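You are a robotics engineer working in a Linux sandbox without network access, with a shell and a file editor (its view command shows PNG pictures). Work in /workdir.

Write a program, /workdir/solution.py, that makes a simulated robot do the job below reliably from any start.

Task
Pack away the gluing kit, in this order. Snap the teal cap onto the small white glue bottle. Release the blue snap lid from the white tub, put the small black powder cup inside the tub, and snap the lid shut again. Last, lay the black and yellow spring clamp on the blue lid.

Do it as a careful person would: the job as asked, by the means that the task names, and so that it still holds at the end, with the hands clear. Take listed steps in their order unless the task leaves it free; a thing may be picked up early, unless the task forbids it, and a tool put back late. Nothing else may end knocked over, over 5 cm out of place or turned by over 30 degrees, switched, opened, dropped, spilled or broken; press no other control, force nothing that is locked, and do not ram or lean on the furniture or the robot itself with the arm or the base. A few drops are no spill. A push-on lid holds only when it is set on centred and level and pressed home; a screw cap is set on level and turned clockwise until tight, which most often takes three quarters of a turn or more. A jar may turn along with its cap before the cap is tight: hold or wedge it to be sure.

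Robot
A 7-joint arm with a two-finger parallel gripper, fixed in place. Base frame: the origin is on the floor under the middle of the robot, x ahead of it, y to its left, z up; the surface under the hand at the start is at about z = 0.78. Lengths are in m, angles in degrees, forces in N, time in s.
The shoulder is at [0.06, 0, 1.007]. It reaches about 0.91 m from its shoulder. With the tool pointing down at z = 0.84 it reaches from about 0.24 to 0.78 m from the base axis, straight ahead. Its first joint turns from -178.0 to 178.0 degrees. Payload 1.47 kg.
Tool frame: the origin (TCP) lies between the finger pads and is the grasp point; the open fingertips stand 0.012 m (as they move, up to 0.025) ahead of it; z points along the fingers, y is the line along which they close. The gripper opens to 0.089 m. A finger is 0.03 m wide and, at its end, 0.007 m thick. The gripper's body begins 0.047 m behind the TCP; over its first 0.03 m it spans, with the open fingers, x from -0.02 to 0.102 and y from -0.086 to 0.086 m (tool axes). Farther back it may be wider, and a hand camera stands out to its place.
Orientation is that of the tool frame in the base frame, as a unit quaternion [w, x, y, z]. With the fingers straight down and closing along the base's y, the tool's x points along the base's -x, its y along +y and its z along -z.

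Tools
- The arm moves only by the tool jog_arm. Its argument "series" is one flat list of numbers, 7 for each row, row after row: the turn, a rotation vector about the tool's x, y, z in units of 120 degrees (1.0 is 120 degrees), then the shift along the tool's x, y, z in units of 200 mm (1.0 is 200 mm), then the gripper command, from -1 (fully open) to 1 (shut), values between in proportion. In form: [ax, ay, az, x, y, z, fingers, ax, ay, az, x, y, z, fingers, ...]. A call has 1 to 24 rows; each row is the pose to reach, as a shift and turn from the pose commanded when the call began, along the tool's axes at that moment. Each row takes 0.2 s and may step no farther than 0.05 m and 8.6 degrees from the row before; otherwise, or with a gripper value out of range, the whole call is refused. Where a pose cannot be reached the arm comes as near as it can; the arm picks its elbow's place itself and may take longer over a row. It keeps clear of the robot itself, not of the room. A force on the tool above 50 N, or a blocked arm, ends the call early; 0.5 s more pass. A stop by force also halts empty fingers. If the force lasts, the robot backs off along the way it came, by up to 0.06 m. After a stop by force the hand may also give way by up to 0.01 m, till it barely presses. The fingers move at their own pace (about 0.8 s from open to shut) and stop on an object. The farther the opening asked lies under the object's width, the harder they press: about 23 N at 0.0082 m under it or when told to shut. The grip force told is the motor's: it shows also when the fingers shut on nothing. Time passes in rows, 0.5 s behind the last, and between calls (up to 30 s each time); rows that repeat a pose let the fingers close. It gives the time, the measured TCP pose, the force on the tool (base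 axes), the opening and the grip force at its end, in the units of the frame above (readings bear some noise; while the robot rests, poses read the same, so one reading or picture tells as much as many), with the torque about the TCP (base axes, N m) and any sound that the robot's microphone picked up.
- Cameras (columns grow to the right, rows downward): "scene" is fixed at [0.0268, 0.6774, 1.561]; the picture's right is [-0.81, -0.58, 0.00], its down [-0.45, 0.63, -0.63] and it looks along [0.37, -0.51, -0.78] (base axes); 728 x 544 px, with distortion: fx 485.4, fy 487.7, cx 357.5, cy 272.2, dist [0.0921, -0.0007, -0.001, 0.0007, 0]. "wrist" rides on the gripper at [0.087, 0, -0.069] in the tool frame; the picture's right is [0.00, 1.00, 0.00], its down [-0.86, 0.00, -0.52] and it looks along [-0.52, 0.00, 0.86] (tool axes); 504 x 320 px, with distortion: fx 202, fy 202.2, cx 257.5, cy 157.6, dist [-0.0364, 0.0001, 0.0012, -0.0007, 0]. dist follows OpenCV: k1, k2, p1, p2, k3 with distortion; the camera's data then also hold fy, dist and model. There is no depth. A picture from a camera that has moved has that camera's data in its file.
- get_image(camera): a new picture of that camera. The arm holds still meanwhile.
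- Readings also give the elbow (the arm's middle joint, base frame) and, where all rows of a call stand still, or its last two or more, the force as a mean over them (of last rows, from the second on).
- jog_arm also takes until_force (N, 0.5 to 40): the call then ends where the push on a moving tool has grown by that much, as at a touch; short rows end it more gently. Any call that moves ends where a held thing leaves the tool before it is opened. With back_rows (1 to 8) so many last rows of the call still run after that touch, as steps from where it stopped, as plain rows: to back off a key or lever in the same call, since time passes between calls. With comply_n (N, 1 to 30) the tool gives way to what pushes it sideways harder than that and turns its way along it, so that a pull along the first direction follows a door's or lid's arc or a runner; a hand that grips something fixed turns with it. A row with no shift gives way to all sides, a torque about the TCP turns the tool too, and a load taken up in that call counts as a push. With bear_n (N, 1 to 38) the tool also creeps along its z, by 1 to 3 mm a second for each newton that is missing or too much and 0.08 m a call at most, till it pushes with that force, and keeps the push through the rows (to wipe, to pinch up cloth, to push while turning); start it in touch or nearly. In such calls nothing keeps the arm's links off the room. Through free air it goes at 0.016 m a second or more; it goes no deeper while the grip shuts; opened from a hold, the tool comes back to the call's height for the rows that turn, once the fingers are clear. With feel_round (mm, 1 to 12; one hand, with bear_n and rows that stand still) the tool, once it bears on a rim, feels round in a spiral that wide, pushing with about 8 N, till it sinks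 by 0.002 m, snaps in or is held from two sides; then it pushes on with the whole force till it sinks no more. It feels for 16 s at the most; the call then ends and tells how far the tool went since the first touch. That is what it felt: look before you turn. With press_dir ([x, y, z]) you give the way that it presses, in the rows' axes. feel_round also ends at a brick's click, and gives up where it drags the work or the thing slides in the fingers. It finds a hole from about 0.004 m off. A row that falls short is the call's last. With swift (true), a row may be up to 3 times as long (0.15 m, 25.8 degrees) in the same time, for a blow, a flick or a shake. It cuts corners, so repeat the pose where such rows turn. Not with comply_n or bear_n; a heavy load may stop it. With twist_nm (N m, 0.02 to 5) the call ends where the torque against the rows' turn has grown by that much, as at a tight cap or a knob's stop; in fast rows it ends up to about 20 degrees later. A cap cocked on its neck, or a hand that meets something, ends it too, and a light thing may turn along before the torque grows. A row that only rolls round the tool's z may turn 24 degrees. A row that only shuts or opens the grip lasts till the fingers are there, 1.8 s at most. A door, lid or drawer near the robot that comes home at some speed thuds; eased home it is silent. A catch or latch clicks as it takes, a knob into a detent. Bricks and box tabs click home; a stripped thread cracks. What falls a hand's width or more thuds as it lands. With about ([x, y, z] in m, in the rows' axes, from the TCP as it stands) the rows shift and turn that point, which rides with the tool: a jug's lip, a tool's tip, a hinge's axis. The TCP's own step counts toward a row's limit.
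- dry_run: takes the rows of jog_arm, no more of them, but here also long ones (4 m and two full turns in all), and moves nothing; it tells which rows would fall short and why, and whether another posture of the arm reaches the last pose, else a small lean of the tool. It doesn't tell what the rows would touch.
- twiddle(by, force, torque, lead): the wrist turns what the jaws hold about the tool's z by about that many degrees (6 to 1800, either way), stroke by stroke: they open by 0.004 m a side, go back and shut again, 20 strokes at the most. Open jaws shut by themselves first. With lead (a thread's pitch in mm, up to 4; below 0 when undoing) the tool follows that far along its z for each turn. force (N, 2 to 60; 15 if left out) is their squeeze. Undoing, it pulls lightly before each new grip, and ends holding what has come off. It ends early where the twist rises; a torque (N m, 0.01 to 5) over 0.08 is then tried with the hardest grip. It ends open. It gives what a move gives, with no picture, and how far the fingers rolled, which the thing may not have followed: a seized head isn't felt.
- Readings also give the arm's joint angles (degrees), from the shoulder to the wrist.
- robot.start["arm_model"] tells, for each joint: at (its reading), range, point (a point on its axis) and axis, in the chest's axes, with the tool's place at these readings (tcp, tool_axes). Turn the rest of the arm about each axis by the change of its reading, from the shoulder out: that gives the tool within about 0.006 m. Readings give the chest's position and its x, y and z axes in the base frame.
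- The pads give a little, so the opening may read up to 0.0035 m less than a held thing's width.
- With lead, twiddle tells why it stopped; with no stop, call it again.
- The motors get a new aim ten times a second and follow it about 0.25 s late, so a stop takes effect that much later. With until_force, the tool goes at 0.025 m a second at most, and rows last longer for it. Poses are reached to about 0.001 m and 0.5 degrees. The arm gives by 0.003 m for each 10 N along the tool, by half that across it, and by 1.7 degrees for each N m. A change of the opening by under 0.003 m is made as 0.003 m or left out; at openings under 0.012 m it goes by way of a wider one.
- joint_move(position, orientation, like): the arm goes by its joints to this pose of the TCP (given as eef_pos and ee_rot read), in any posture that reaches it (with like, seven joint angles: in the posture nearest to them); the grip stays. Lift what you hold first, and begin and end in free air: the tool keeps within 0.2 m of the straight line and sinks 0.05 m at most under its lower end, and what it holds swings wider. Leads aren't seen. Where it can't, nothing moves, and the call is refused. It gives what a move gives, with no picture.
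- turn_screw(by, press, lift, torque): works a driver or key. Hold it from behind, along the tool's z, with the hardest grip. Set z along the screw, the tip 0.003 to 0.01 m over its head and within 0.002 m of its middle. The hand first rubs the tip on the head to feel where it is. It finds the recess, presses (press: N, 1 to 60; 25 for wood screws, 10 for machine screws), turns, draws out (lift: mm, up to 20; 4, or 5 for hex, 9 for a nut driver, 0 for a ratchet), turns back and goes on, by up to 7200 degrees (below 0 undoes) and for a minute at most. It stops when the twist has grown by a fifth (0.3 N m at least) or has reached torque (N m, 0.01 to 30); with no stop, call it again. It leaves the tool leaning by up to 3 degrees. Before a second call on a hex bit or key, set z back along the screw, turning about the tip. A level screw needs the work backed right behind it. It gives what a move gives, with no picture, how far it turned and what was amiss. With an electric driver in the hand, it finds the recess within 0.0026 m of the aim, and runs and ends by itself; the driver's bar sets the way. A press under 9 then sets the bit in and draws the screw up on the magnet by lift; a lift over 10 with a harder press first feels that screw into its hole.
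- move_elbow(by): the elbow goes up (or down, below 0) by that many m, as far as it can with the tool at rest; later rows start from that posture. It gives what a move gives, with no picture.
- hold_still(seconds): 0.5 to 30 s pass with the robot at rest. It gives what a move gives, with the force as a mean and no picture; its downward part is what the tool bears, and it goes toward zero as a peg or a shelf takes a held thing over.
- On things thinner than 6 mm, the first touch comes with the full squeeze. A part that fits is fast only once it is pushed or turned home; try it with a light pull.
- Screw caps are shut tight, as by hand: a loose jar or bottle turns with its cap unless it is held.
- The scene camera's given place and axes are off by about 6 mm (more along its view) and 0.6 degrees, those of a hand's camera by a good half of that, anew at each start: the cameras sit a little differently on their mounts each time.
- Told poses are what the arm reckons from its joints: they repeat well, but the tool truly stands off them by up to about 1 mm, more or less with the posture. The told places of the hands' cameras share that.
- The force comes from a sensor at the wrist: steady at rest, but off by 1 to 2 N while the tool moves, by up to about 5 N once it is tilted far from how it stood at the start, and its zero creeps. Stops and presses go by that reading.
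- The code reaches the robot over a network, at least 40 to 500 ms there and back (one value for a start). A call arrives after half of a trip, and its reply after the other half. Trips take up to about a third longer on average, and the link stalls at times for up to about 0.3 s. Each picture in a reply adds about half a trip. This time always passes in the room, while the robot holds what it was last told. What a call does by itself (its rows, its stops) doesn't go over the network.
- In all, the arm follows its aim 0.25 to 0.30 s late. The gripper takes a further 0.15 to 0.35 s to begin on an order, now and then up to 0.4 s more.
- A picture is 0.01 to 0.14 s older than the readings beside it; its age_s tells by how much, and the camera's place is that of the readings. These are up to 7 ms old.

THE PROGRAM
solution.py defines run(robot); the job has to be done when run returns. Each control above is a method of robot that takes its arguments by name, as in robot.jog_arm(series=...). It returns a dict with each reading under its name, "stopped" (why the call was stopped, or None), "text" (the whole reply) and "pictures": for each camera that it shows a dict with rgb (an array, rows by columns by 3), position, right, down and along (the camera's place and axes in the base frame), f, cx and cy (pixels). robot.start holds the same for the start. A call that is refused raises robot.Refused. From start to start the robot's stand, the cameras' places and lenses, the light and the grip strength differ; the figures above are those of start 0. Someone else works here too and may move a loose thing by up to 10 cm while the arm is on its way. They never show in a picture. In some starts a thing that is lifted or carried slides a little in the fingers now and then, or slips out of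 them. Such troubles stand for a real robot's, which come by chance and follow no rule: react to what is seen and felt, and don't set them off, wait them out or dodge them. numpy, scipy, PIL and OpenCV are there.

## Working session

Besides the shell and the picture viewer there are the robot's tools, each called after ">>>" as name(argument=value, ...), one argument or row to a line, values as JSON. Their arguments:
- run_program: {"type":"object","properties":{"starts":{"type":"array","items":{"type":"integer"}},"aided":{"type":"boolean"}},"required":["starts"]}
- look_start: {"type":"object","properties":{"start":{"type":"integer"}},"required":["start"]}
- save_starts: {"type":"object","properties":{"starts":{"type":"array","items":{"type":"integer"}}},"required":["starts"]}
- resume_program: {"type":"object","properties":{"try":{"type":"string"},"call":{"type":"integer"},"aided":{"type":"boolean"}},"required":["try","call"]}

Start 0 reads:
time_s: 0.0
eef_pos: [0.353, 0.2634, 1.127]
ee_rot: [0.001, -0.001, 1.0, 0.0]
wrist_force: [0.0, 0.0, 0.0]
torque: [0.0, 0.0, 0.0]
grip_width: 0.0888
grasp_force: 0.1
joint angles: [42.1, -15.2, -0.1, 106.4, 0.0, 88.7, -138.1]
elbow: [0.0412, -0.018, 1.304]
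chest position: [-0.0001, 0.0002, 1.0071]
chest axes: [[1.0, 0.0004, 0.0], [-0.0004, 1.0, 0.0], [0.0, 0.0, 1.0]]
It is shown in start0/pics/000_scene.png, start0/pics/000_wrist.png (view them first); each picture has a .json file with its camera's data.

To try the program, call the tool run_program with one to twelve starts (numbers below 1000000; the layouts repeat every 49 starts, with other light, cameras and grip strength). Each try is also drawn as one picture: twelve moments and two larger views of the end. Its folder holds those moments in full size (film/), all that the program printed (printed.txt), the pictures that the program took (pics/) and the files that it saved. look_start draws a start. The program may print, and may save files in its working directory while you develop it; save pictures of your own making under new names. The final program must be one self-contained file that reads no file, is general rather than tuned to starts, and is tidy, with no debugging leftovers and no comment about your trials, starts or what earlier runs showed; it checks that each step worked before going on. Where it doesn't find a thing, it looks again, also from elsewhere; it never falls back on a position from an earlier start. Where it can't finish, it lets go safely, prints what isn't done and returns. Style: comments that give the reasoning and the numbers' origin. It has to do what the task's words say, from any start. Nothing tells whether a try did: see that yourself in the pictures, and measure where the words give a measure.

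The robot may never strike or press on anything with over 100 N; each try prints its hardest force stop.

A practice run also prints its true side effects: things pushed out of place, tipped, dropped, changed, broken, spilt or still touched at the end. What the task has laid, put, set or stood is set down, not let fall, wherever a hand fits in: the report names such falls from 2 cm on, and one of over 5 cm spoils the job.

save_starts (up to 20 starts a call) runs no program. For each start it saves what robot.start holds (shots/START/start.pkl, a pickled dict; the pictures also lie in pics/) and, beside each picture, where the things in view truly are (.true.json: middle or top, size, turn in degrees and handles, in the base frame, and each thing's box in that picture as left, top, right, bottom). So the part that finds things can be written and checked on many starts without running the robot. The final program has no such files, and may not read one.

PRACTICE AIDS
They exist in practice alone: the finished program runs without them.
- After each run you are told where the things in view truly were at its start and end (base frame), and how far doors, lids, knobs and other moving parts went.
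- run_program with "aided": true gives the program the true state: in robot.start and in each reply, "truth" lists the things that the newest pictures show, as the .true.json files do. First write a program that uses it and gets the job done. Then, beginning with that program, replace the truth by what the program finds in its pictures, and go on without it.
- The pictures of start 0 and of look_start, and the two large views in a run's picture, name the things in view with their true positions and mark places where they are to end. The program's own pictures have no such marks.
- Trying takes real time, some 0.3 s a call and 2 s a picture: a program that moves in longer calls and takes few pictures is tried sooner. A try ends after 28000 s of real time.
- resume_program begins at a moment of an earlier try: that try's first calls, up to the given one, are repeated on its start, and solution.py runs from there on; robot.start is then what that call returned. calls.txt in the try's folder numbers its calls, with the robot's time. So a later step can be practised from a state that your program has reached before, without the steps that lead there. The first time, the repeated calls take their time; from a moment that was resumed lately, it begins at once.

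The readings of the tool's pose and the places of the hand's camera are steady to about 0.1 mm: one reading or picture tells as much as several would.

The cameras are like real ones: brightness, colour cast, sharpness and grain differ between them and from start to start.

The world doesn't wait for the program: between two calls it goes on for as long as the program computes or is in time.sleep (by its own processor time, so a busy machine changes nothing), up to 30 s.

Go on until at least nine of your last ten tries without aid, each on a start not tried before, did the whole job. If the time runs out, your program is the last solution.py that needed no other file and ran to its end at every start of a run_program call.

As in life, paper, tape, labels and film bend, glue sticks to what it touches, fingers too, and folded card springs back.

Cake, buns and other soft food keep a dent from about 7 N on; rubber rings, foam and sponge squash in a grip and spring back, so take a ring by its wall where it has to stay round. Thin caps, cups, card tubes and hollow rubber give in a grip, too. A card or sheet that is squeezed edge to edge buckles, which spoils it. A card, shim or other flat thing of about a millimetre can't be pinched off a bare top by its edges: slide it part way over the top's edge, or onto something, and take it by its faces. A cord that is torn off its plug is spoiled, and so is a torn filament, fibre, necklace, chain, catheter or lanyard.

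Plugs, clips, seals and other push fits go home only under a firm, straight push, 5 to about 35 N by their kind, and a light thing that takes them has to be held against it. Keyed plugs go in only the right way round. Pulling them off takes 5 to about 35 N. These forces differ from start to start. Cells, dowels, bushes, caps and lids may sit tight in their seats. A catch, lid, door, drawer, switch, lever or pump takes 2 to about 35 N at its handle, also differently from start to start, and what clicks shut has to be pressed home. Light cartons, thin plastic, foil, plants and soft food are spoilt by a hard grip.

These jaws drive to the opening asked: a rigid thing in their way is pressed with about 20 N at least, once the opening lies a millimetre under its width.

```bash
cd /workdir; ls -laR . | head -50; cat start0/pics/*.json; nproc; python3 -c "import cv2, scipy, numpy; print(cv2.__version__, scipy.__version__, numpy.__version__)"; pip list 2>/dev/null
```

```text
.:
total 16
drwxr-xr-x  4 agent agent 4096 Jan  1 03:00 .
drwxr-xr-x 22 root  root  4096 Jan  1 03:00 ..
drwxr-xr-x  2 agent agent 4096 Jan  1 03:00 pics
drwxr-xr-x  3 agent agent 4096 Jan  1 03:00 start0

./pics:
total 8
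drwxr-xr-x 2 agent agent 4096 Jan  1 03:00 .
drwxr-xr-x 4 agent agent 4096 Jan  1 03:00 ..

./start0:
total 12
drwxr-xr-x 3 agent agent 4096 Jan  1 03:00 .
drwxr-xr-x 4 agent agent 4096 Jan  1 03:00 ..
drwxr-xr-x 2 agent agent 4096 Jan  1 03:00 pics

./start0/pics:
total 824
drwxr-xr-x 2 agent agent   4096 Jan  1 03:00 .
drwxr-xr-x 3 agent agent   4096 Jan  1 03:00 ..
-rw-r--r-- 1 agent agent    276 Jan  1  1970 000_scene.json
-rw-r--r-- 1 agent agent 567510 Jan  1  1970 000_scene.png
-rw-r--r-- 1 agent agent    274 Jan  1  1970 000_wrist.json
-rw-r--r-- 1 agent agent 257726 Jan  1  1970 000_wrist.png
{"position": [0.0268, 0.6774, 1.561], "right": [-0.8149, -0.5796, 0.0], "down": [-0.4493, 0.6317, -0.6318], "along": [0.3662, -0.5148, -0.7751], "f": 485.4, "cx": 357.5, "cy": 272.2, "fy": 487.7, "dist": [0.0921, -0.0007, -0.001, 0.0007, 0], "model": "radial", "age_s": 0.114}{"position": [0.2663, 0.2639, 1.1963], "right": [-0.0013, 1.0, 0.0007], "down": [0.8556, 0.0009, 0.5177], "along": [0.5177, 0.0013, -0.8556], "f": 202.0, "cx": 257.5, "cy": 157.6, "fy": 202.2, "dist": [-0.0364, 0.0001, 0.0012, -0.0007, 0], "model": "radial", "age_s": 0.044}2
4.12.0 1.16.1 2.3.5
```

View /workdir/start0/pics/000_scene.png

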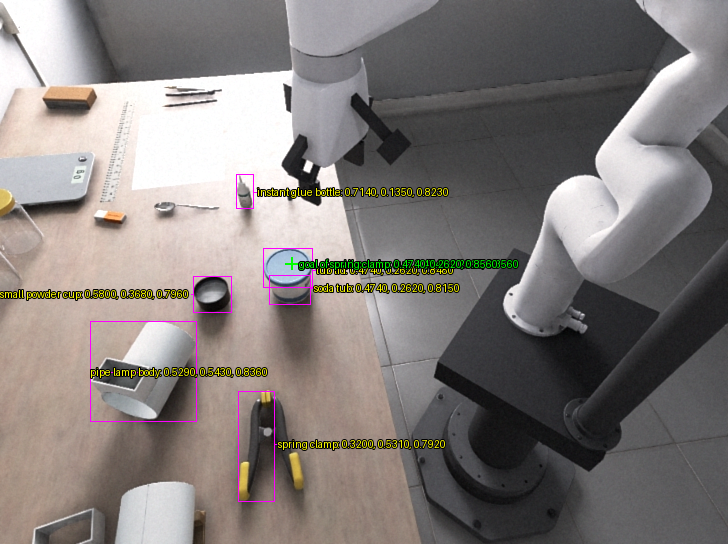

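View /workdir/start0/pics/000_wrist.png

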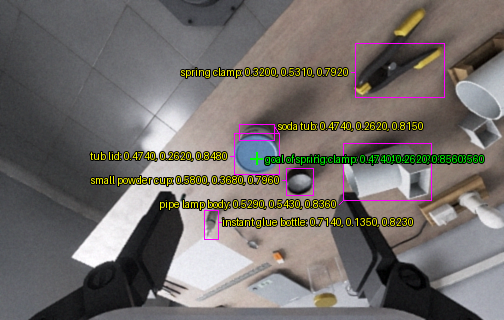

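>>> save_starts(
  starts=[0,1,2,3,4,5,6,7,8,9,10,11,12,13,14,15,16,17,18,19],
)

```text
shots/0: start.pkl, pics/000_scene.true.json, pics/000_wrist.true.json
shots/1: start.pkl, pics/000_scene.true.json, pics/000_wrist.true.json
shots/2: start.pkl, pics/000_scene.true.json, pics/000_wrist.true.json
shots/3: start.pkl, pics/000_scene.true.json, pics/000_wrist.true.json
shots/4: start.pkl, pics/000_scene.true.json, pics/000_wrist.true.json
shots/5: start.pkl, pics/000_scene.true.json, pics/000_wrist.true.json
shots/6: start.pkl, pics/000_scene.true.json, pics/000_wrist.true.json
shots/7: start.pkl, pics/000_scene.true.json, pics/000_wrist.true.json
shots/8: start.pkl, pics/000_scene.true.json, pics/000_wrist.true.json
shots/9: start.pkl, pics/000_scene.true.json, pics/000_wrist.true.json
shots/10: start.pkl, pics/000_scene.true.json, pics/000_wrist.true.json
shots/11: start.pkl, pics/000_scene.true.json, pics/000_wrist.true.json
shots/12: start.pkl, pics/000_scene.true.json, pics/000_wrist.true.json
shots/13: start.pkl, pics/000_scene.true.json, pics/000_wrist.true.json
shots/14: start.pkl, pics/000_scene.true.json, pics/000_wrist.true.json
shots/15: start.pkl, pics/000_scene.true.json, pics/000_wrist.true.json
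shots/16: start.pkl, pics/000_scene.true.json, pics/000_wrist.true.json
shots/17: start.pkl, pics/000_scene.true.json, pics/000_wrist.true.json
shots/18: start.pkl, pics/000_scene.true.json, pics/000_wrist.true.json
shots/19: start.pkl, pics/000_scene.true.json, pics/000_wrist.true.json
```

>>> look_start(
  start=1,
)

```text
time_s: 0.0
eef_pos: [0.2281, 0.359, 1.1211]
ee_rot: [0.0, 0.0, 1.0, 0.0]
wrist_force: [0.0, 0.0, 0.0]
torque: [0.0, 0.0, 0.0]
grip_width: 0.0887
grasp_force: 0.1
joint angles: [64.4, -14.9, 0.4, 107.1, 0.1, 87.8, -115.2]
elbow: [0.0491, -0.022, 1.3041]
chest position: [-0.0001, -0.0, 1.007]
chest axes: [[1.0, 0.0004, 0.0], [-0.0004, 1.0, 0.0], [0.0, 0.0, 1.0]]
pictures: runs/002_start1/pics/000_scene.png, runs/002_start1/pics/000_wrist.png
```

```bash
cd /workdir; ls shots/0 shots/0/pics; cat shots/0/pics/*.true.json; echo; cat shots/1/pics/*.true.json; python3 -c "
import pickle
d=pickle.load(open('shots/0/start.pkl','rb'))
for k,v in d.items():
    if k=='pictures':
        for c,p in v.items(): print(c,{a:(b if a!='rgb' else b.shape) for a,b in p.items()})
    else: print(k,repr(v))
"
```

```text
shots/0:
pics
start.pkl

shots/0/pics:
000_scene.json
000_scene.png
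000_scene.true.json
000_wrist.json
000_wrist.png
000_wrist.true.json
{"time_s": 0.0, "things": [{"name": "instant glue bottle", "centre": [0.714, 0.135, 0.823], "size": [0.028, 0.028, 0.086], "yaw": -45.0, "tilt": 0, "foot_top_z": [0.78, 0.866], "box": [236, 174, 253, 208]}, {"name": "soda tub", "centre": [0.474, 0.262, 0.815], "size": [0.084, 0.084, 0.069], "yaw": -45.0, "tilt": 0, "foot_top_z": [0.78, 0.849], "box": [269, 275, 310, 304]}, {"name": "small powder cup", "centre": [0.58, 0.368, 0.796], "size": [0.064, 0.064, 0.033], "yaw": -45.0, "tilt": 0, "foot_top_z": [0.78, 0.813], "box": [193, 276, 231, 312]}, {"name": "spring clamp", "centre": [0.32, 0.531, 0.792], "size": [0.152, 0.043, 0.023], "yaw": -45.0, "tilt": 2, "foot_top_z": [0.779, 0.806], "handles": [[0.279, 0.541, 0.791]], "box": [238, 391, 274, 501]}, {"name": "tub lid", "centre": [0.474, 0.262, 0.848], "size": [0.092, 0.092, 0.01], "yaw": -45.0, "tilt": 0, "foot_top_z": [0.843, 0.853], "box": [263, 248, 312, 287]}, {"name": "pipe lamp body", "centre": [0.529, 0.543, 0.836], "size": [0.129, 0.089, 0.112], "yaw": -69.0, "tilt": 0, "foot_top_z": [0.78, 0.892], "box": [90, 321, 196, 421]}]}{"time_s": 0.0, "things": [{"name": "instant glue bottle", "centre": [0.714, 0.135, 0.823], "size": [0.028, 0.028, 0.086], "yaw": -45.0, "tilt": 0, "foot_top_z": [0.78, 0.866], "box": [204, 210, 218, 239]}, {"name": "soda tub", "centre": [0.474, 0.262, 0.815], "size": [0.084, 0.084, 0.069], "yaw": -45.0, "tilt": 0, "foot_top_z": [0.78, 0.849], "box": [239, 124, 274, 140]}, {"name": "small powder cup", "centre": [0.58, 0.368, 0.796], "size": [0.064, 0.064, 0.033], "yaw": -45.0, "tilt": 0, "foot_top_z": [0.78, 0.813], "box": [286, 168, 313, 195]}, {"name": "spring clamp", "centre": [0.32, 0.531, 0.792], "size": [0.152, 0.043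, 0.023], "yaw": -45.0, "tilt": 2, "foot_top_z": [0.779, 0.806], "handles": [[0.279, 0.541, 0.791]], "box": [355, 43, 444, 97]}, {"name": "tub lid", "centre": [0.474, 0.262, 0.848], "size": [0.092, 0.092, 0.01], "yaw": -45.0, "tilt": 0, "foot_top_z": [0.843, 0.853], "box": [234, 133, 279, 174]}, {"name": "pipe lamp body", "centre": [0.529, 0.543, 0.836], "size": [0.129, 0.089, 0.112], "yaw": -69.0, "tilt": 0, "foot_top_z": [0.78, 0.892], "box": [343, 143, 431, 200]}]}
{"time_s": 0.0, "things": [{"name": "instant glue bottle", "centre": [0.679, 0.029, 0.823], "size": [0.028, 0.028, 0.086], "yaw": -45.0, "tilt": 0, "foot_top_z": [0.78, 0.866], "box": [570, 347, 599, 392]}, {"name": "soda tub", "centre": [0.438, 0.156, 0.815], "size": [0.084, 0.084, 0.069], "yaw": -45.0, "tilt": 0, "foot_top_z": [0.78, 0.849], "box": [377, 322, 429, 357]}, {"name": "small powder cup", "centre": [0.544, 0.262, 0.796], "size": [0.064, 0.064, 0.033], "yaw": -45.0, "tilt": 0, "foot_top_z": [0.78, 0.813], "box": [431, 257, 470, 295]}, {"name": "spring clamp", "centre": [0.285, 0.425, 0.792], "size": [0.152, 0.043, 0.023], "yaw": -45.0, "tilt": 2, "foot_top_z": [0.779, 0.806], "handles": [[0.244, 0.435, 0.791]], "box": [267, 211, 319, 259]}, {"name": "tub lid", "centre": [0.438, 0.156, 0.848], "size": [0.092, 0.092, 0.01], "yaw": -45.0, "tilt": 0, "foot_top_z": [0.843, 0.853], "box": [374, 287, 434, 334]}, {"name": "marked pipe", "centre": [0.276, 0.601, 0.848], "size": [0.129, 0.089, 0.089], "yaw": -45.0, "tilt": 0, "foot_top_z": [0.803, 0.892], "box": [240, 125, 318, 189]}, {"name": "pipe lamp body", "centre": [0.494, 0.437, 0.836], "size": [0.129, 0.089, 0.112], "yaw": -69.0, "tilt": 0, "foot_top_z": [0.78, 0.892], "box": [364, 151, 440, 244]}, {"name": "pipe cradle", "centre": [0.276, 0.601,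 0.798], "size": [0.1, 0.09, 0.036], "yaw": -45.0, "tilt": 0, "foot_top_z": [0.78, 0.816], "box": [250, 171, 314, 204]}]}{"time_s": 0.0, "things": [{"name": "instant glue bottle", "centre": [0.679, 0.029, 0.823], "size": [0.028, 0.028, 0.086], "yaw": -45.0, "tilt": 0, "foot_top_z": [0.78, 0.866]}, {"name": "soda tub", "centre": [0.438, 0.156, 0.815], "size": [0.084, 0.084, 0.069], "yaw": -45.0, "tilt": 0, "foot_top_z": [0.78, 0.849], "box": [154, 161, 190, 190]}, {"name": "small powder cup", "centre": [0.544, 0.262, 0.796], "size": [0.064, 0.064, 0.033], "yaw": -45.0, "tilt": 0, "foot_top_z": [0.78, 0.813], "box": [207, 198, 232, 223]}, {"name": "spring clamp", "centre": [0.285, 0.425, 0.792], "size": [0.152, 0.043, 0.023], "yaw": -45.0, "tilt": 2, "foot_top_z": [0.779, 0.806], "handles": [[0.244, 0.435, 0.791]], "box": [255, 95, 325, 139]}, {"name": "tub lid", "centre": [0.438, 0.156, 0.848], "size": [0.092, 0.092, 0.01], "yaw": -45.0, "tilt": 0, "foot_top_z": [0.843, 0.853], "box": [143, 174, 185, 207]}, {"name": "marked pipe", "centre": [0.276, 0.601, 0.848], "size": [0.129, 0.089, 0.089], "yaw": -45.0, "tilt": 0, "foot_top_z": [0.803, 0.892], "box": [342, 80, 443, 165]}, {"name": "pipe lamp body", "centre": [0.494, 0.437, 0.836], "size": [0.129, 0.089, 0.112], "yaw": -69.0, "tilt": 0, "foot_top_z": [0.78, 0.892], "box": [257, 179, 324, 233]}, {"name": "pipe cradle", "centre": [0.276, 0.601, 0.798], "size": [0.1, 0.09, 0.036], "yaw": -45.0, "tilt": 0, "foot_top_z": [0.78, 0.816], "box": [339, 80, 392, 125]}]}stopped None
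text 'time_s: 0.0\neef_pos: [0.353, 0.2634, 1.127]\nee_rot: [0.001, -0.001, 1.0, 0.0]\nwrist_force: [0.0, 0.0, 0.0]\ntorque: [0.0, 0.0, 0.0]\ngrip_width: 0.0888\ngrasp_force: 0.1\njoint angles: [42.1, -15.2, -0.1, 106.4, 0.0, 88.7, -138.1]\nelbow: [0.0412, -0.018, 1.304]\nchest position: [-0.0001, 0.0002, 1.0071]\nchest axes: [[1.0, 0.0004, 0.0], [-0.0004, 1.0, 0.0], [0.0, 0.0, 1.0]]'
time_s 0.0
eef_pos [0.353, 0.2634, 1.127]
ee_rot [0.001, -0.001, 1.0, 0.0]
wrist_force [0.0, 0.0, 0.0]
torque [0.0, 0.0, 0.0]
grip_width 0.0888
grasp_force 0.1
joint angles [42.1, -15.2, -0.1, 106.4, 0.0, 88.7, -138.1]
elbow [0.0412, -0.018, 1.304]
chest position [-0.0001, 0.0002, 1.0071]
chest axes [[1.0, 0.0004, 0.0], [-0.0004, 1.0, 0.0], [0.0, 0.0, 1.0]]
scene {'position': array([0.0268, 0.6774, 1.561 ]), 'right': array([-0.8149, -0.5796,  0.    ]), 'down': array([-0.4493,  0.6317, -0.6318]), 'along': array([ 0.3662, -0.5148, -0.7751]), 'f': 485.4, 'cx': 357.5, 'cy': 272.2, 'fy': 487.7, 'dist': array([ 0.0921, -0.0007, -0.001 ,  0.0007,  0.    ]), 'model': 'radial', 'age_s': 0.114, 'rgb': (544, 728, 3)}
wrist {'position': array([0.2663, 0.2639, 1.1963]), 'right': array([-1.3e-03,  1.0e+00,  7.0e-04]), 'down': array([0.8556, 0.0009, 0.5177]), 'along': array([ 0.5177,  0.0013, -0.8556]), 'f': 202.0, 'cx': 257.5, 'cy': 157.6, 'fy': 202.2, 'dist': array([-0.0364,  0.0001,  0.0012, -0.0007,  0.    ]), 'model': 'radial', 'age_s': 0.044, 'rgb': (320, 504, 3)}
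arm_model {'at': [42.05, -15.22, -0.08, 106.41, -0.04, 88.74, -138.11], 'range': [[-175.0, 175.0], [-116.0, 118.0], [-175.0, 175.0], [-3.0, 181.0], [-175.0, 175.0], [-95.0, 178.0], [-175.0, 175.0]], 'point': [[0.06, 0.0, 0.0], [0.06, 0.0, 0.0], [0.0029, -0.0515, 0.2827], [0.0406, -0.0176, 0.2965], [0.2964, 0.2124, 0.3668], [0.2964, 0.2124, 0.3668], [0.353, 0.2633, 0.2699]], 'axis': [[0.0, 0.0, 1.0], [-0.6698, 0.7425, 0.0], [-0.1949, -0.1758, 0.9649], [-0.6688, 0.7435, 0.0004], [0.7433, 0.6686, -0.0209], [-0.6688, 0.7435, -0.0002], [0.001, 0.0006, -1.0]], 'slides': [False, False, False, False, False, False, False], 'tcp': [0.3531, 0.2634, 0.1201], 'tool_axes': [[-1.0, -0.0014, -0.001], [-0.0014, 1.0, 0.0006], [0.001, 0.0006, -1.0]]}
```

View /workdir/runs/002_start1/pics/000_scene.png

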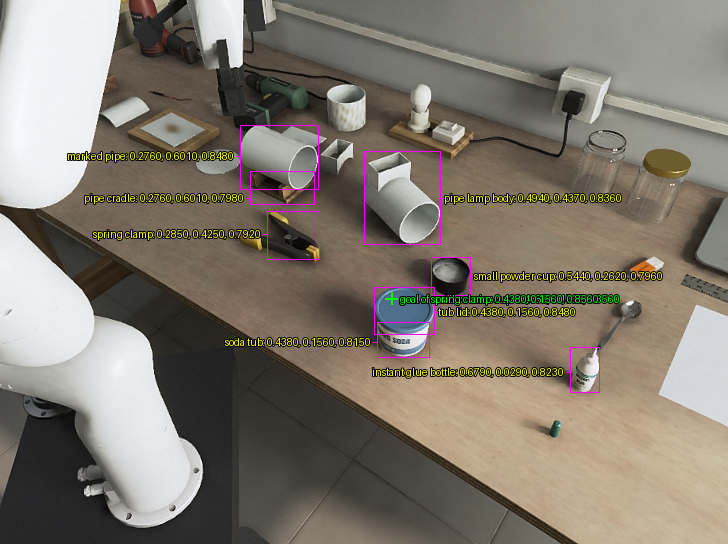

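>>> save_starts(
  starts=[20,21,22,23,24,25,26,27,28,29,30,31,32,33,34,35,36,37,38,39],
)

```text
shots/20: start.pkl, pics/000_scene.true.json, pics/000_wrist.true.json
shots/21: start.pkl, pics/000_scene.true.json, pics/000_wrist.true.json
shots/22: start.pkl, pics/000_scene.true.json, pics/000_wrist.true.json
shots/23: start.pkl, pics/000_scene.true.json, pics/000_wrist.true.json
shots/24: start.pkl, pics/000_scene.true.json, pics/000_wrist.true.json
shots/25: start.pkl, pics/000_scene.true.json, pics/000_wrist.true.json
shots/26: start.pkl, pics/000_scene.true.json, pics/000_wrist.true.json
shots/27: start.pkl, pics/000_scene.true.json, pics/000_wrist.true.json
shots/28: start.pkl, pics/000_scene.true.json, pics/000_wrist.true.json
shots/29: start.pkl, pics/000_scene.true.json, pics/000_wrist.true.json
shots/30: start.pkl, pics/000_scene.true.json, pics/000_wrist.true.json
shots/31: start.pkl, pics/000_scene.true.json, pics/000_wrist.true.json
shots/32: start.pkl, pics/000_scene.true.json, pics/000_wrist.true.json
shots/33: start.pkl, pics/000_scene.true.json, pics/000_wrist.true.json
shots/34: start.pkl, pics/000_scene.true.json, pics/000_wrist.true.json
shots/35: start.pkl, pics/000_scene.true.json, pics/000_wrist.true.json
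shots/36: start.pkl, pics/000_scene.true.json, pics/000_wrist.true.json
shots/37: start.pkl, pics/000_scene.true.json, pics/000_wrist.true.json
shots/38: start.pkl, pics/000_scene.true.json, pics/000_wrist.true.json
shots/39: start.pkl, pics/000_scene.true.json, pics/000_wrist.true.json
```

>>> save_starts(
  starts=[40,41,42,43,44,45,46,47,48,49,50,51,52,53,54,55,56,57,58,59],
)

```text
shots/40: start.pkl, pics/000_scene.true.json, pics/000_wrist.true.json
shots/41: start.pkl, pics/000_scene.true.json, pics/000_wrist.true.json
shots/42: start.pkl, pics/000_scene.true.json, pics/000_wrist.true.json
shots/43: start.pkl, pics/000_scene.true.json, pics/000_wrist.true.json
shots/44: start.pkl, pics/000_scene.true.json, pics/000_wrist.true.json
shots/45: start.pkl, pics/000_scene.true.json, pics/000_wrist.true.json
shots/46: start.pkl, pics/000_scene.true.json, pics/000_wrist.true.json
shots/47: start.pkl, pics/000_scene.true.json, pics/000_wrist.true.json
shots/48: start.pkl, pics/000_scene.true.json, pics/000_wrist.true.json
shots/49: start.pkl, pics/000_scene.true.json, pics/000_wrist.true.json
shots/50: start.pkl, pics/000_scene.true.json, pics/000_wrist.true.json
shots/51: start.pkl, pics/000_scene.true.json, pics/000_wrist.true.json
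shots/52: start.pkl, pics/000_scene.true.json, pics/000_wrist.true.json
shots/53: start.pkl, pics/000_scene.true.json, pics/000_wrist.true.json
shots/54: start.pkl, pics/000_scene.true.json, pics/000_wrist.true.json
shots/55: start.pkl, pics/000_scene.true.json, pics/000_wrist.true.json
shots/56: start.pkl, pics/000_scene.true.json, pics/000_wrist.true.json
shots/57: start.pkl, pics/000_scene.true.json, pics/000_wrist.true.json
shots/58: start.pkl, pics/000_scene.true.json, pics/000_wrist.true.json
shots/59: start.pkl, pics/000_scene.true.json, pics/000_wrist.true.json
```

```bash
cd /workdir; cat > tab.py <<'E'
import json,pickle,numpy as np
names=set()
for s in range(60):
    d=pickle.load(open(f'shots/{s}/start.pkl','rb'))
    T={}
    for c in ('scene','wrist'):
        for t in json.load(open(f'shots/{s}/pics/000_{c}.true.json'))['things']:
            T[t['name']]=t; names.add(t['name'])
    def f(n):
        return '%6.3f %6.3f %4.0f'%(*T[n]['centre'][:2],T[n]['yaw']) if n in T else ' '*18
    print('%2d'%s,np.round(d['eef_pos'],2),np.round(d['ee_rot'],2),'|',' | '.join(f(n) for n in ['instant glue bottle','soda tub','small powder cup','spring clamp','pipe lamp body']),np.round(d['pictures']['scene']['position'],2), T['soda tub']['foot_top_z'] if 'soda tub' in T else '',[n for n in T if 'cap' in n])
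print(names)
E
python3 tab.py
```

```text
 0 [0.35 0.26 1.13] [ 0. -0.  1.  0.] |  0.714  0.135  -45 |  0.474  0.262  -45 |  0.580  0.368  -45 |  0.320  0.531  -45 |  0.529  0.543  -69 [0.03 0.68 1.56] [0.78, 0.849] []
 1 [0.23 0.36 1.12] [0. 0. 1. 0.] |  0.679  0.029  -45 |  0.438  0.156  -45 |  0.544  0.262  -45 |  0.285  0.425  -45 |  0.494  0.437  -69 [ 0.29 -0.44  1.52] [0.78, 0.849] []
 2 [0.16 0.38 1.08] [ 0. -0.  1.  0.] |  0.643  0.064  -45 |  0.403  0.191  -45 |  0.509  0.297  -45 |  0.250  0.460  -45 |  0.458  0.473  -69 [ 0.57 -0.27  1.59] [0.78, 0.849] []
 3 [0.39 0.37 1.11] [0. 0. 1. 0.] |  0.643  0.134  -45 |  0.403  0.262  -45 |  0.509  0.368  -45 |  0.250  0.531  -45 |  0.459  0.543  -69 [ 0.72 -0.24  1.48] [0.78, 0.849] []
 4 [0.41 0.02 1.06] [ 0. -0.  1. -0.] |  0.679  0.099  -45 |  0.438  0.226  -45 |  0.544  0.333  -45 |  0.285  0.495  -45 |                    [0.19 0.69 1.61] [0.78, 0.849] ['glue cap']
 5 [ 0.43 -0.12  1.08] [0. 0. 1. 0.] |  0.714  0.135  -45 |  0.474  0.262  -45 |  0.580  0.368  -45 |  0.320  0.531  -45 |                    [-0.07  0.83  1.36] [0.78, 0.849] ['glue cap']
 6 [0.33 0.38 1.12] [0. 0. 1. 0.] |  0.679  0.029  -45 |  0.438  0.156  -45 |  0.544  0.262  -45 |  0.285  0.425  -45 |  0.494  0.437  -69 [ 0.59 -0.44  1.47] [0.78, 0.849] []
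 7 [0.35 0.36 1.13] [0. 0. 1. 0.] |  0.643  0.064  -45 |  0.403  0.191  -45 |  0.509  0.297  -45 |  0.250  0.460  -45 |  0.458  0.473  -69 [ 0.84 -0.19  1.47] [0.78, 0.849] []
 8 [0.47 0.26 1.17] [0. 0. 1. 0.] |  0.643  0.134  -45 |  0.403  0.262  -45 |  0.509  0.368  -45 |  0.250  0.531  -45 |  0.459  0.543  -69 [-0.13  0.72  1.49] [0.78, 0.849] ['glue cap']
 9 [0.35 0.31 1.16] [0. 0. 1. 0.] |  0.679  0.099  -45 |  0.438  0.226  -45 |  0.544  0.333  -45 |  0.285  0.495  -45 |  0.494  0.508  -69 [ 0.76 -0.29  1.5 ] [0.78, 0.849] []
10 [0.37 0.14 1.11] [0. 0. 1. 0.] |  0.714  0.135  -45 |  0.474  0.262  -45 |  0.580  0.368  -45 |  0.320  0.531  -45 |                    [0.62 0.77 1.56] [0.78, 0.849] ['glue cap']
11 [0.36 0.39 1.13] [0. 0. 1. 0.] |  0.679  0.029  -45 |  0.438  0.156  -45 |  0.544  0.262  -45 |  0.285  0.425  -45 |  0.494  0.437  -69 [ 0.74 -0.32  1.52] [0.78, 0.849] []
12 [0.38 0.29 1.08] [ 0. -0.  1.  0.] |  0.643  0.064  -45 |  0.403  0.191  -45 |  0.509  0.297  -45 |  0.250  0.460  -45 |  0.458  0.473  -69 [0.58 0.69 1.55] [0.78, 0.849] []
13 [ 0.46 -0.11  1.14] [0. 0. 1. 0.] |  0.643  0.135  -45 |  0.403  0.262  -45 |  0.509  0.368  -45 |  0.250  0.531  -45 |                    [ 1.03 -0.02  1.4 ] [0.78, 0.849] ['glue cap']
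14 [ 0.39 -0.13  1.08] [ 0. -0.  1.  0.] |  0.679  0.099  -45 |  0.438  0.226  -45 |  0.544  0.333  -45 |  0.285  0.495  -45 |                    [ 0.81 -0.11  1.56] [0.78, 0.849] ['glue cap']
15 [0.44 0.01 1.07] [ 0. -0.  1.  0.] |  0.714  0.135  -45 |  0.474  0.262  -45 |  0.580  0.368  -45 |  0.320  0.531  -45 |                    [0.87 0.02 1.58] [0.78, 0.849] ['glue cap']
16 [ 0.39 -0.02  1.1 ] [0. 0. 1. 0.] |  0.679  0.029  -45 |  0.438  0.156  -45 |  0.544  0.262  -45 |  0.285  0.425  -45 |                    [0.82 0.48 1.56] [0.78, 0.849] ['glue cap']
17 [0.21 0.41 1.1 ] [ 0. -0.  1.  0.] |  0.643  0.064  -45 |  0.403  0.191  -45 |  0.509  0.297  -45 |  0.250  0.460  -45 |  0.458  0.473  -69 [0.87 0.09 1.56] [0.78, 0.849] []
18 [0.45 0.06 1.08] [ 0. -0.  1.  0.] |  0.643  0.135  -45 |  0.403  0.262  -45 |  0.509  0.368  -45 |  0.250  0.531  -45 |                    [0.26 0.89 1.47] [0.78, 0.849] ['glue cap']
19 [0.41 0.06 1.07] [0. 0. 1. 0.] |  0.679  0.099  -45 |  0.438  0.226  -45 |  0.544  0.333  -45 |  0.285  0.495  -45 |                    [0.32 0.72 1.6 ] [0.78, 0.849] ['glue cap']
20 [ 0.36 -0.04  1.14] [ 0. -0.  1.  0.] |  0.714  0.135  -45 |  0.474  0.262  -45 |  0.580  0.368  -45 |  0.320  0.531  -45 |                    [0.02 0.93 1.85] [0.78, 0.849] []
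21 [ 0.39 -0.02  1.11] [0. 0. 1. 0.] |  0.679  0.028  -45 |  0.438  0.156  -45 |  0.544  0.262  -45 |  0.285  0.425  -45 |                    [-0.06  0.36  1.62] [0.78, 0.849] ['glue cap']
22 [ 0.41 -0.01  1.15] [0. 0. 1. 0.] |  0.643  0.064  -45 |  0.403  0.191  -45 |  0.509  0.297  -45 |  0.250  0.460  -45 |                    [0.21 0.78 1.54] [0.78, 0.849] ['glue cap']
23 [0.39 0.37 1.09] [ 0. -0.  1.  0.] |  0.643  0.135  -45 |  0.403  0.262  -45 |  0.509  0.368  -45 |  0.250  0.531  -45 |  0.458  0.543  -69 [ 0.88 -0.06  1.47] [0.78, 0.849] []
24 [0.35 0.31 1.16] [0. 0. 1. 0.] |  0.679  0.099  -45 |  0.438  0.226  -45 |  0.544  0.333  -45 |  0.285  0.495  -45 |  0.494  0.508  -69 [0.89 0.09 1.6 ] [0.78, 0.849] []
25 [0.34 0.13 1.15] [0. 0. 1. 0.] |  0.679  0.029  -45 |  0.438  0.156  -45 |  0.544  0.262  -45 |  0.285  0.425  -45 |                    [ 0.34 -0.53  1.43] [0.78, 0.849] []
26 [ 0.45 -0.11  1.08] [0. 0. 1. 0.] |  0.643  0.064  -45 |  0.403  0.191  -45 |  0.509  0.297  -45 |  0.250  0.460  -45 |                    [-0.08  1.06  1.62] [0.78, 0.849] ['glue cap']
27 [0.23 0.46 1.11] [0. 0. 1. 0.] |  0.643  0.134  -45 |  0.403  0.262  -45 |  0.509  0.368  -45 |  0.250  0.531  -45 |  0.459  0.543  -69 [ 1.08 -0.13  1.76] [0.78, 0.849] []
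28 [0.3  0.11 1.16] [-0.  0.  1.  0.] |  0.679  0.099  -45 |  0.438  0.226  -45 |  0.544  0.333  -45 |  0.285  0.495  -45 |                    [ 0.6  -0.2   1.65] [0.78, 0.849] []
29 [ 0.43 -0.03  1.08] [0. 0. 1. 0.] |  0.643  0.064  -45 |  0.403  0.191  -45 |  0.509  0.297  -45 |  0.250  0.460  -45 |                    [0.91 0.42 1.49] [0.78, 0.849] ['glue cap']
30 [0.33 0.15 1.16] [ 0. -0.  1.  0.] |  0.643  0.135  -45 |  0.403  0.262  -45 |  0.509  0.368  -45 |  0.250  0.531  -45 |                    [0.64 0.68 1.61] [0.78, 0.849] ['glue cap']
31 [0.3  0.35 1.16] [0. 0. 1. 0.] |  0.679  0.099  -45 |  0.438  0.226  -45 |  0.544  0.333  -45 |  0.285  0.495  -45 |  0.494  0.508  -69 [0.5  0.9  1.44] [0.78, 0.849] []
32 [ 0.42 -0.05  1.13] [ 0. -0.  1.  0.] |  0.643  0.064  -45 |  0.403  0.191  -45 |  0.509  0.297  -45 |  0.250  0.460  -45 |                    [0.69 0.61 1.57] [0.78, 0.849] ['glue cap']
33 [0.22 0.38 1.12] [0. 0. 1. 0.] |  0.643  0.135  -45 |  0.403  0.262  -45 |  0.509  0.368  -45 |  0.250  0.531  -45 |  0.458  0.543  -69 [ 0.56 -0.25  1.56] [0.78, 0.849] []
34 [0.47 0.26 1.16] [ 0. -0.  1.  0.] |  0.679  0.099  -45 |  0.438  0.226  -45 |  0.544  0.333  -45 |  0.285  0.495  -45 |  0.494  0.508  -69 [ 1.2  -0.39  1.53] [0.78, 0.849] []
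35 [0.37 0.28 1.16] [0. 0. 1. 0.] |  0.643  0.135  -45 |  0.403  0.262  -45 |  0.509  0.368  -45 |  0.250  0.531  -45 |  0.458  0.543  -69 [ 0.94 -0.14  1.37] [0.78, 0.849] []
36 [0.45 0.2  1.09] [ 0. -0.  1.  0.] |  0.679  0.099  -45 |  0.438  0.226  -45 |  0.544  0.333  -45 |  0.285  0.495  -45 |  0.494  0.508  -69 [0.95 0.46 1.48] [0.78, 0.849] ['glue cap']
37 [0.39 0.04 1.08] [ 0. -0.  1.  0.] |  0.643  0.135  -45 |  0.403  0.262  -45 |  0.509  0.368  -45 |  0.250  0.531  -45 |                    [-0.27  0.67  1.35] [0.78, 0.849] ['glue cap']
38 [0.41 0.29 1.07] [ 0. -0.  1.  0.] |  0.679  0.099  -45 |  0.438  0.226  -45 |  0.544  0.333  -45 |  0.285  0.495  -45 |  0.494  0.508  -69 [ 0.86 -0.11  1.52] [0.78, 0.849] ['glue cap']
39 [0.43 0.18 1.06] [0. 0. 1. 0.] |  0.679  0.099  -45 |  0.438  0.226  -45 |  0.544  0.332  -45 |  0.285  0.495  -45 |  0.494  0.508  -69 [0.75 0.54 1.6 ] [0.78, 0.849] ['glue cap']
40 [ 0.39 -0.01  1.07] [0. 0. 1. 0.] |  0.679  0.099  -45 |  0.438  0.226  -45 |  0.544  0.333  -45 |  0.285  0.495  -45 |                    [ 0.78 -0.13  1.57] [0.78, 0.849] ['glue cap']
41 [0.4  0.34 1.08] [0. 0. 1. 0.] |  0.679  0.099  -45 |  0.438  0.226  -45 |  0.544  0.332  -45 |  0.285  0.495  -45 |  0.494  0.508  -69 [ 0.3  -0.45  1.42] [0.78, 0.849] []
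42 [0.37 0.38 1.13] [ 0.  0.  1. -0.] |  0.679  0.099  -45 |  0.438  0.226  -45 |  0.544  0.333  -45 |  0.285  0.495  -45 |  0.494  0.508  -69 [ 0.83 -0.17  1.51] [0.78, 0.849] []
43 [0.37 0.11 1.12] [ 0. -0.  1.  0.] |  0.679  0.099  -45 |  0.438  0.226  -45 |  0.544  0.333  -45 |  0.285  0.495  -45 |                    [0.88 0.51 1.53] [0.78, 0.849] ['glue cap']
44 [0.39 0.07 1.17] [ 0. -0.  1.  0.] |  0.679  0.099  -45 |  0.438  0.226  -45 |  0.544  0.333  -45 |  0.285  0.495  -45 |                    [ 0.62 -0.45  1.4 ] [0.78, 0.849] ['glue cap']
45 [0.37 0.39 1.12] [0. 0. 1. 0.] |  0.679  0.099  -45 |  0.438  0.226  -45 |  0.544  0.333  -45 |  0.285  0.495  -45 |  0.494  0.508  -69 [-0.2   0.67  1.35] [0.78, 0.849] []
46 [0.21 0.34 1.15] [ 0. -0.  1.  0.] |  0.679  0.099  -45 |  0.438  0.226  -45 |  0.544  0.333  -45 |  0.285  0.495  -45 |                    [ 0.8  -0.26  1.48] [0.78, 0.849] []
47 [ 0.44 -0.09  1.07] [0. 0. 1. 0.] |  0.679  0.099  -45 |  0.438  0.226  -45 |  0.544  0.333  -45 |  0.285  0.495  -45 |                    [0.07 0.88 1.34] [0.78, 0.849] ['glue cap']
48 [0.21 0.31 1.13] [ 0. -0.  1. -0.] |  0.679  0.099  -45 |  0.438  0.226  -45 |  0.544  0.333  -45 |  0.285  0.495  -45 |                    [ 0.83 -0.01  1.6 ] [0.78, 0.849] []
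49 [ 0.39 -0.03  1.13] [ 0. -0.  1.  0.] |  0.714  0.135  -45 |  0.474  0.262  -45 |  0.580  0.368  -45 |  0.320  0.531  -45 |                    [-0.22  0.45  1.47] [0.78, 0.849] ['glue cap']
50 [0.3  0.43 1.15] [0. 0. 1. 0.] |  0.679  0.029  -45 |  0.438  0.156  -45 |  0.544  0.262  -45 |  0.285  0.425  -45 |  0.494  0.437  -69 [ 0.92 -0.26  1.41] [0.78, 0.849] []
51 [0.44 0.21 1.1 ] [0. 0. 1. 0.] |  0.643  0.064  -45 |  0.403  0.191  -45 |  0.509  0.297  -45 |  0.250  0.460  -45 |  0.458  0.473  -69 [-0.31  0.41  1.42] [0.78, 0.849] ['glue cap']
52 [0.12 0.34 1.12] [0. 0. 1. 0.] |  0.643  0.135  -45 |  0.403  0.262  -45 |  0.509  0.368  -45 |  0.250  0.531  -45 |                    [ 0.2  -0.37  1.47] [0.78, 0.849] []
53 [0.37 0.14 1.13] [-0. -0.  1. -0.] |  0.679  0.099  -45 |  0.438  0.226  -45 |  0.544  0.333  -45 |  0.285  0.495  -45 |                    [0.66 0.64 1.6 ] [0.78, 0.849] ['glue cap']
54 [ 0.39 -0.07  1.15] [ 0. -0.  1.  0.] |  0.714  0.135  -45 |  0.474  0.262  -45 |  0.580  0.368  -45 |  0.320  0.531  -45 |                    [0.02 0.84 1.43] [0.78, 0.849] []
55 [ 0.38 -0.07  1.08] [ 0. -0.  1.  0.] |  0.679  0.029  -45 |  0.438  0.156  -45 |  0.544  0.262  -45 |  0.285  0.425  -45 |                    [0.18 0.71 1.53] [0.78, 0.849] ['glue cap']
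56 [0.28 0.31 1.06] [ 0. -0.  1.  0.] |  0.643  0.064  -45 |  0.403  0.191  -45 |  0.509  0.297  -45 |  0.250  0.460  -45 |  0.458  0.473  -69 [0.83 0.03 1.58] [0.78, 0.849] []
57 [0.18 0.49 1.12] [ 0. -0.  1. -0.] |  0.643  0.135  -45 |  0.403  0.262  -45 |  0.509  0.368  -45 |  0.250  0.531  -45 |  0.458  0.543  -69 [0.86 0.32 1.58] [0.78, 0.849] []
58 [0.27 0.33 1.1 ] [0. 0. 1. 0.] |  0.679  0.099  -45 |  0.438  0.226  -45 |  0.544  0.333  -45 |  0.285  0.495  -45 |  0.494  0.508  -69 [ 0.52 -0.36  1.52] [0.78, 0.849] []
59 [0.43 0.   1.08] [0. 0. 1. 0.] |  0.714  0.135  -45 |  0.474  0.262  -45 |  0.580  0.368  -45 |  0.320  0.531  -45 |                    [0.13 0.92 1.35] [0.78, 0.849] ['glue cap']
{'soda tub', 'glue cap', 'tub lid', 'instant glue bottle', 'spring clamp', 'pipe cradle', 'small powder cup', 'pipe lamp body', 'bracket box', 'marked pipe'}
```

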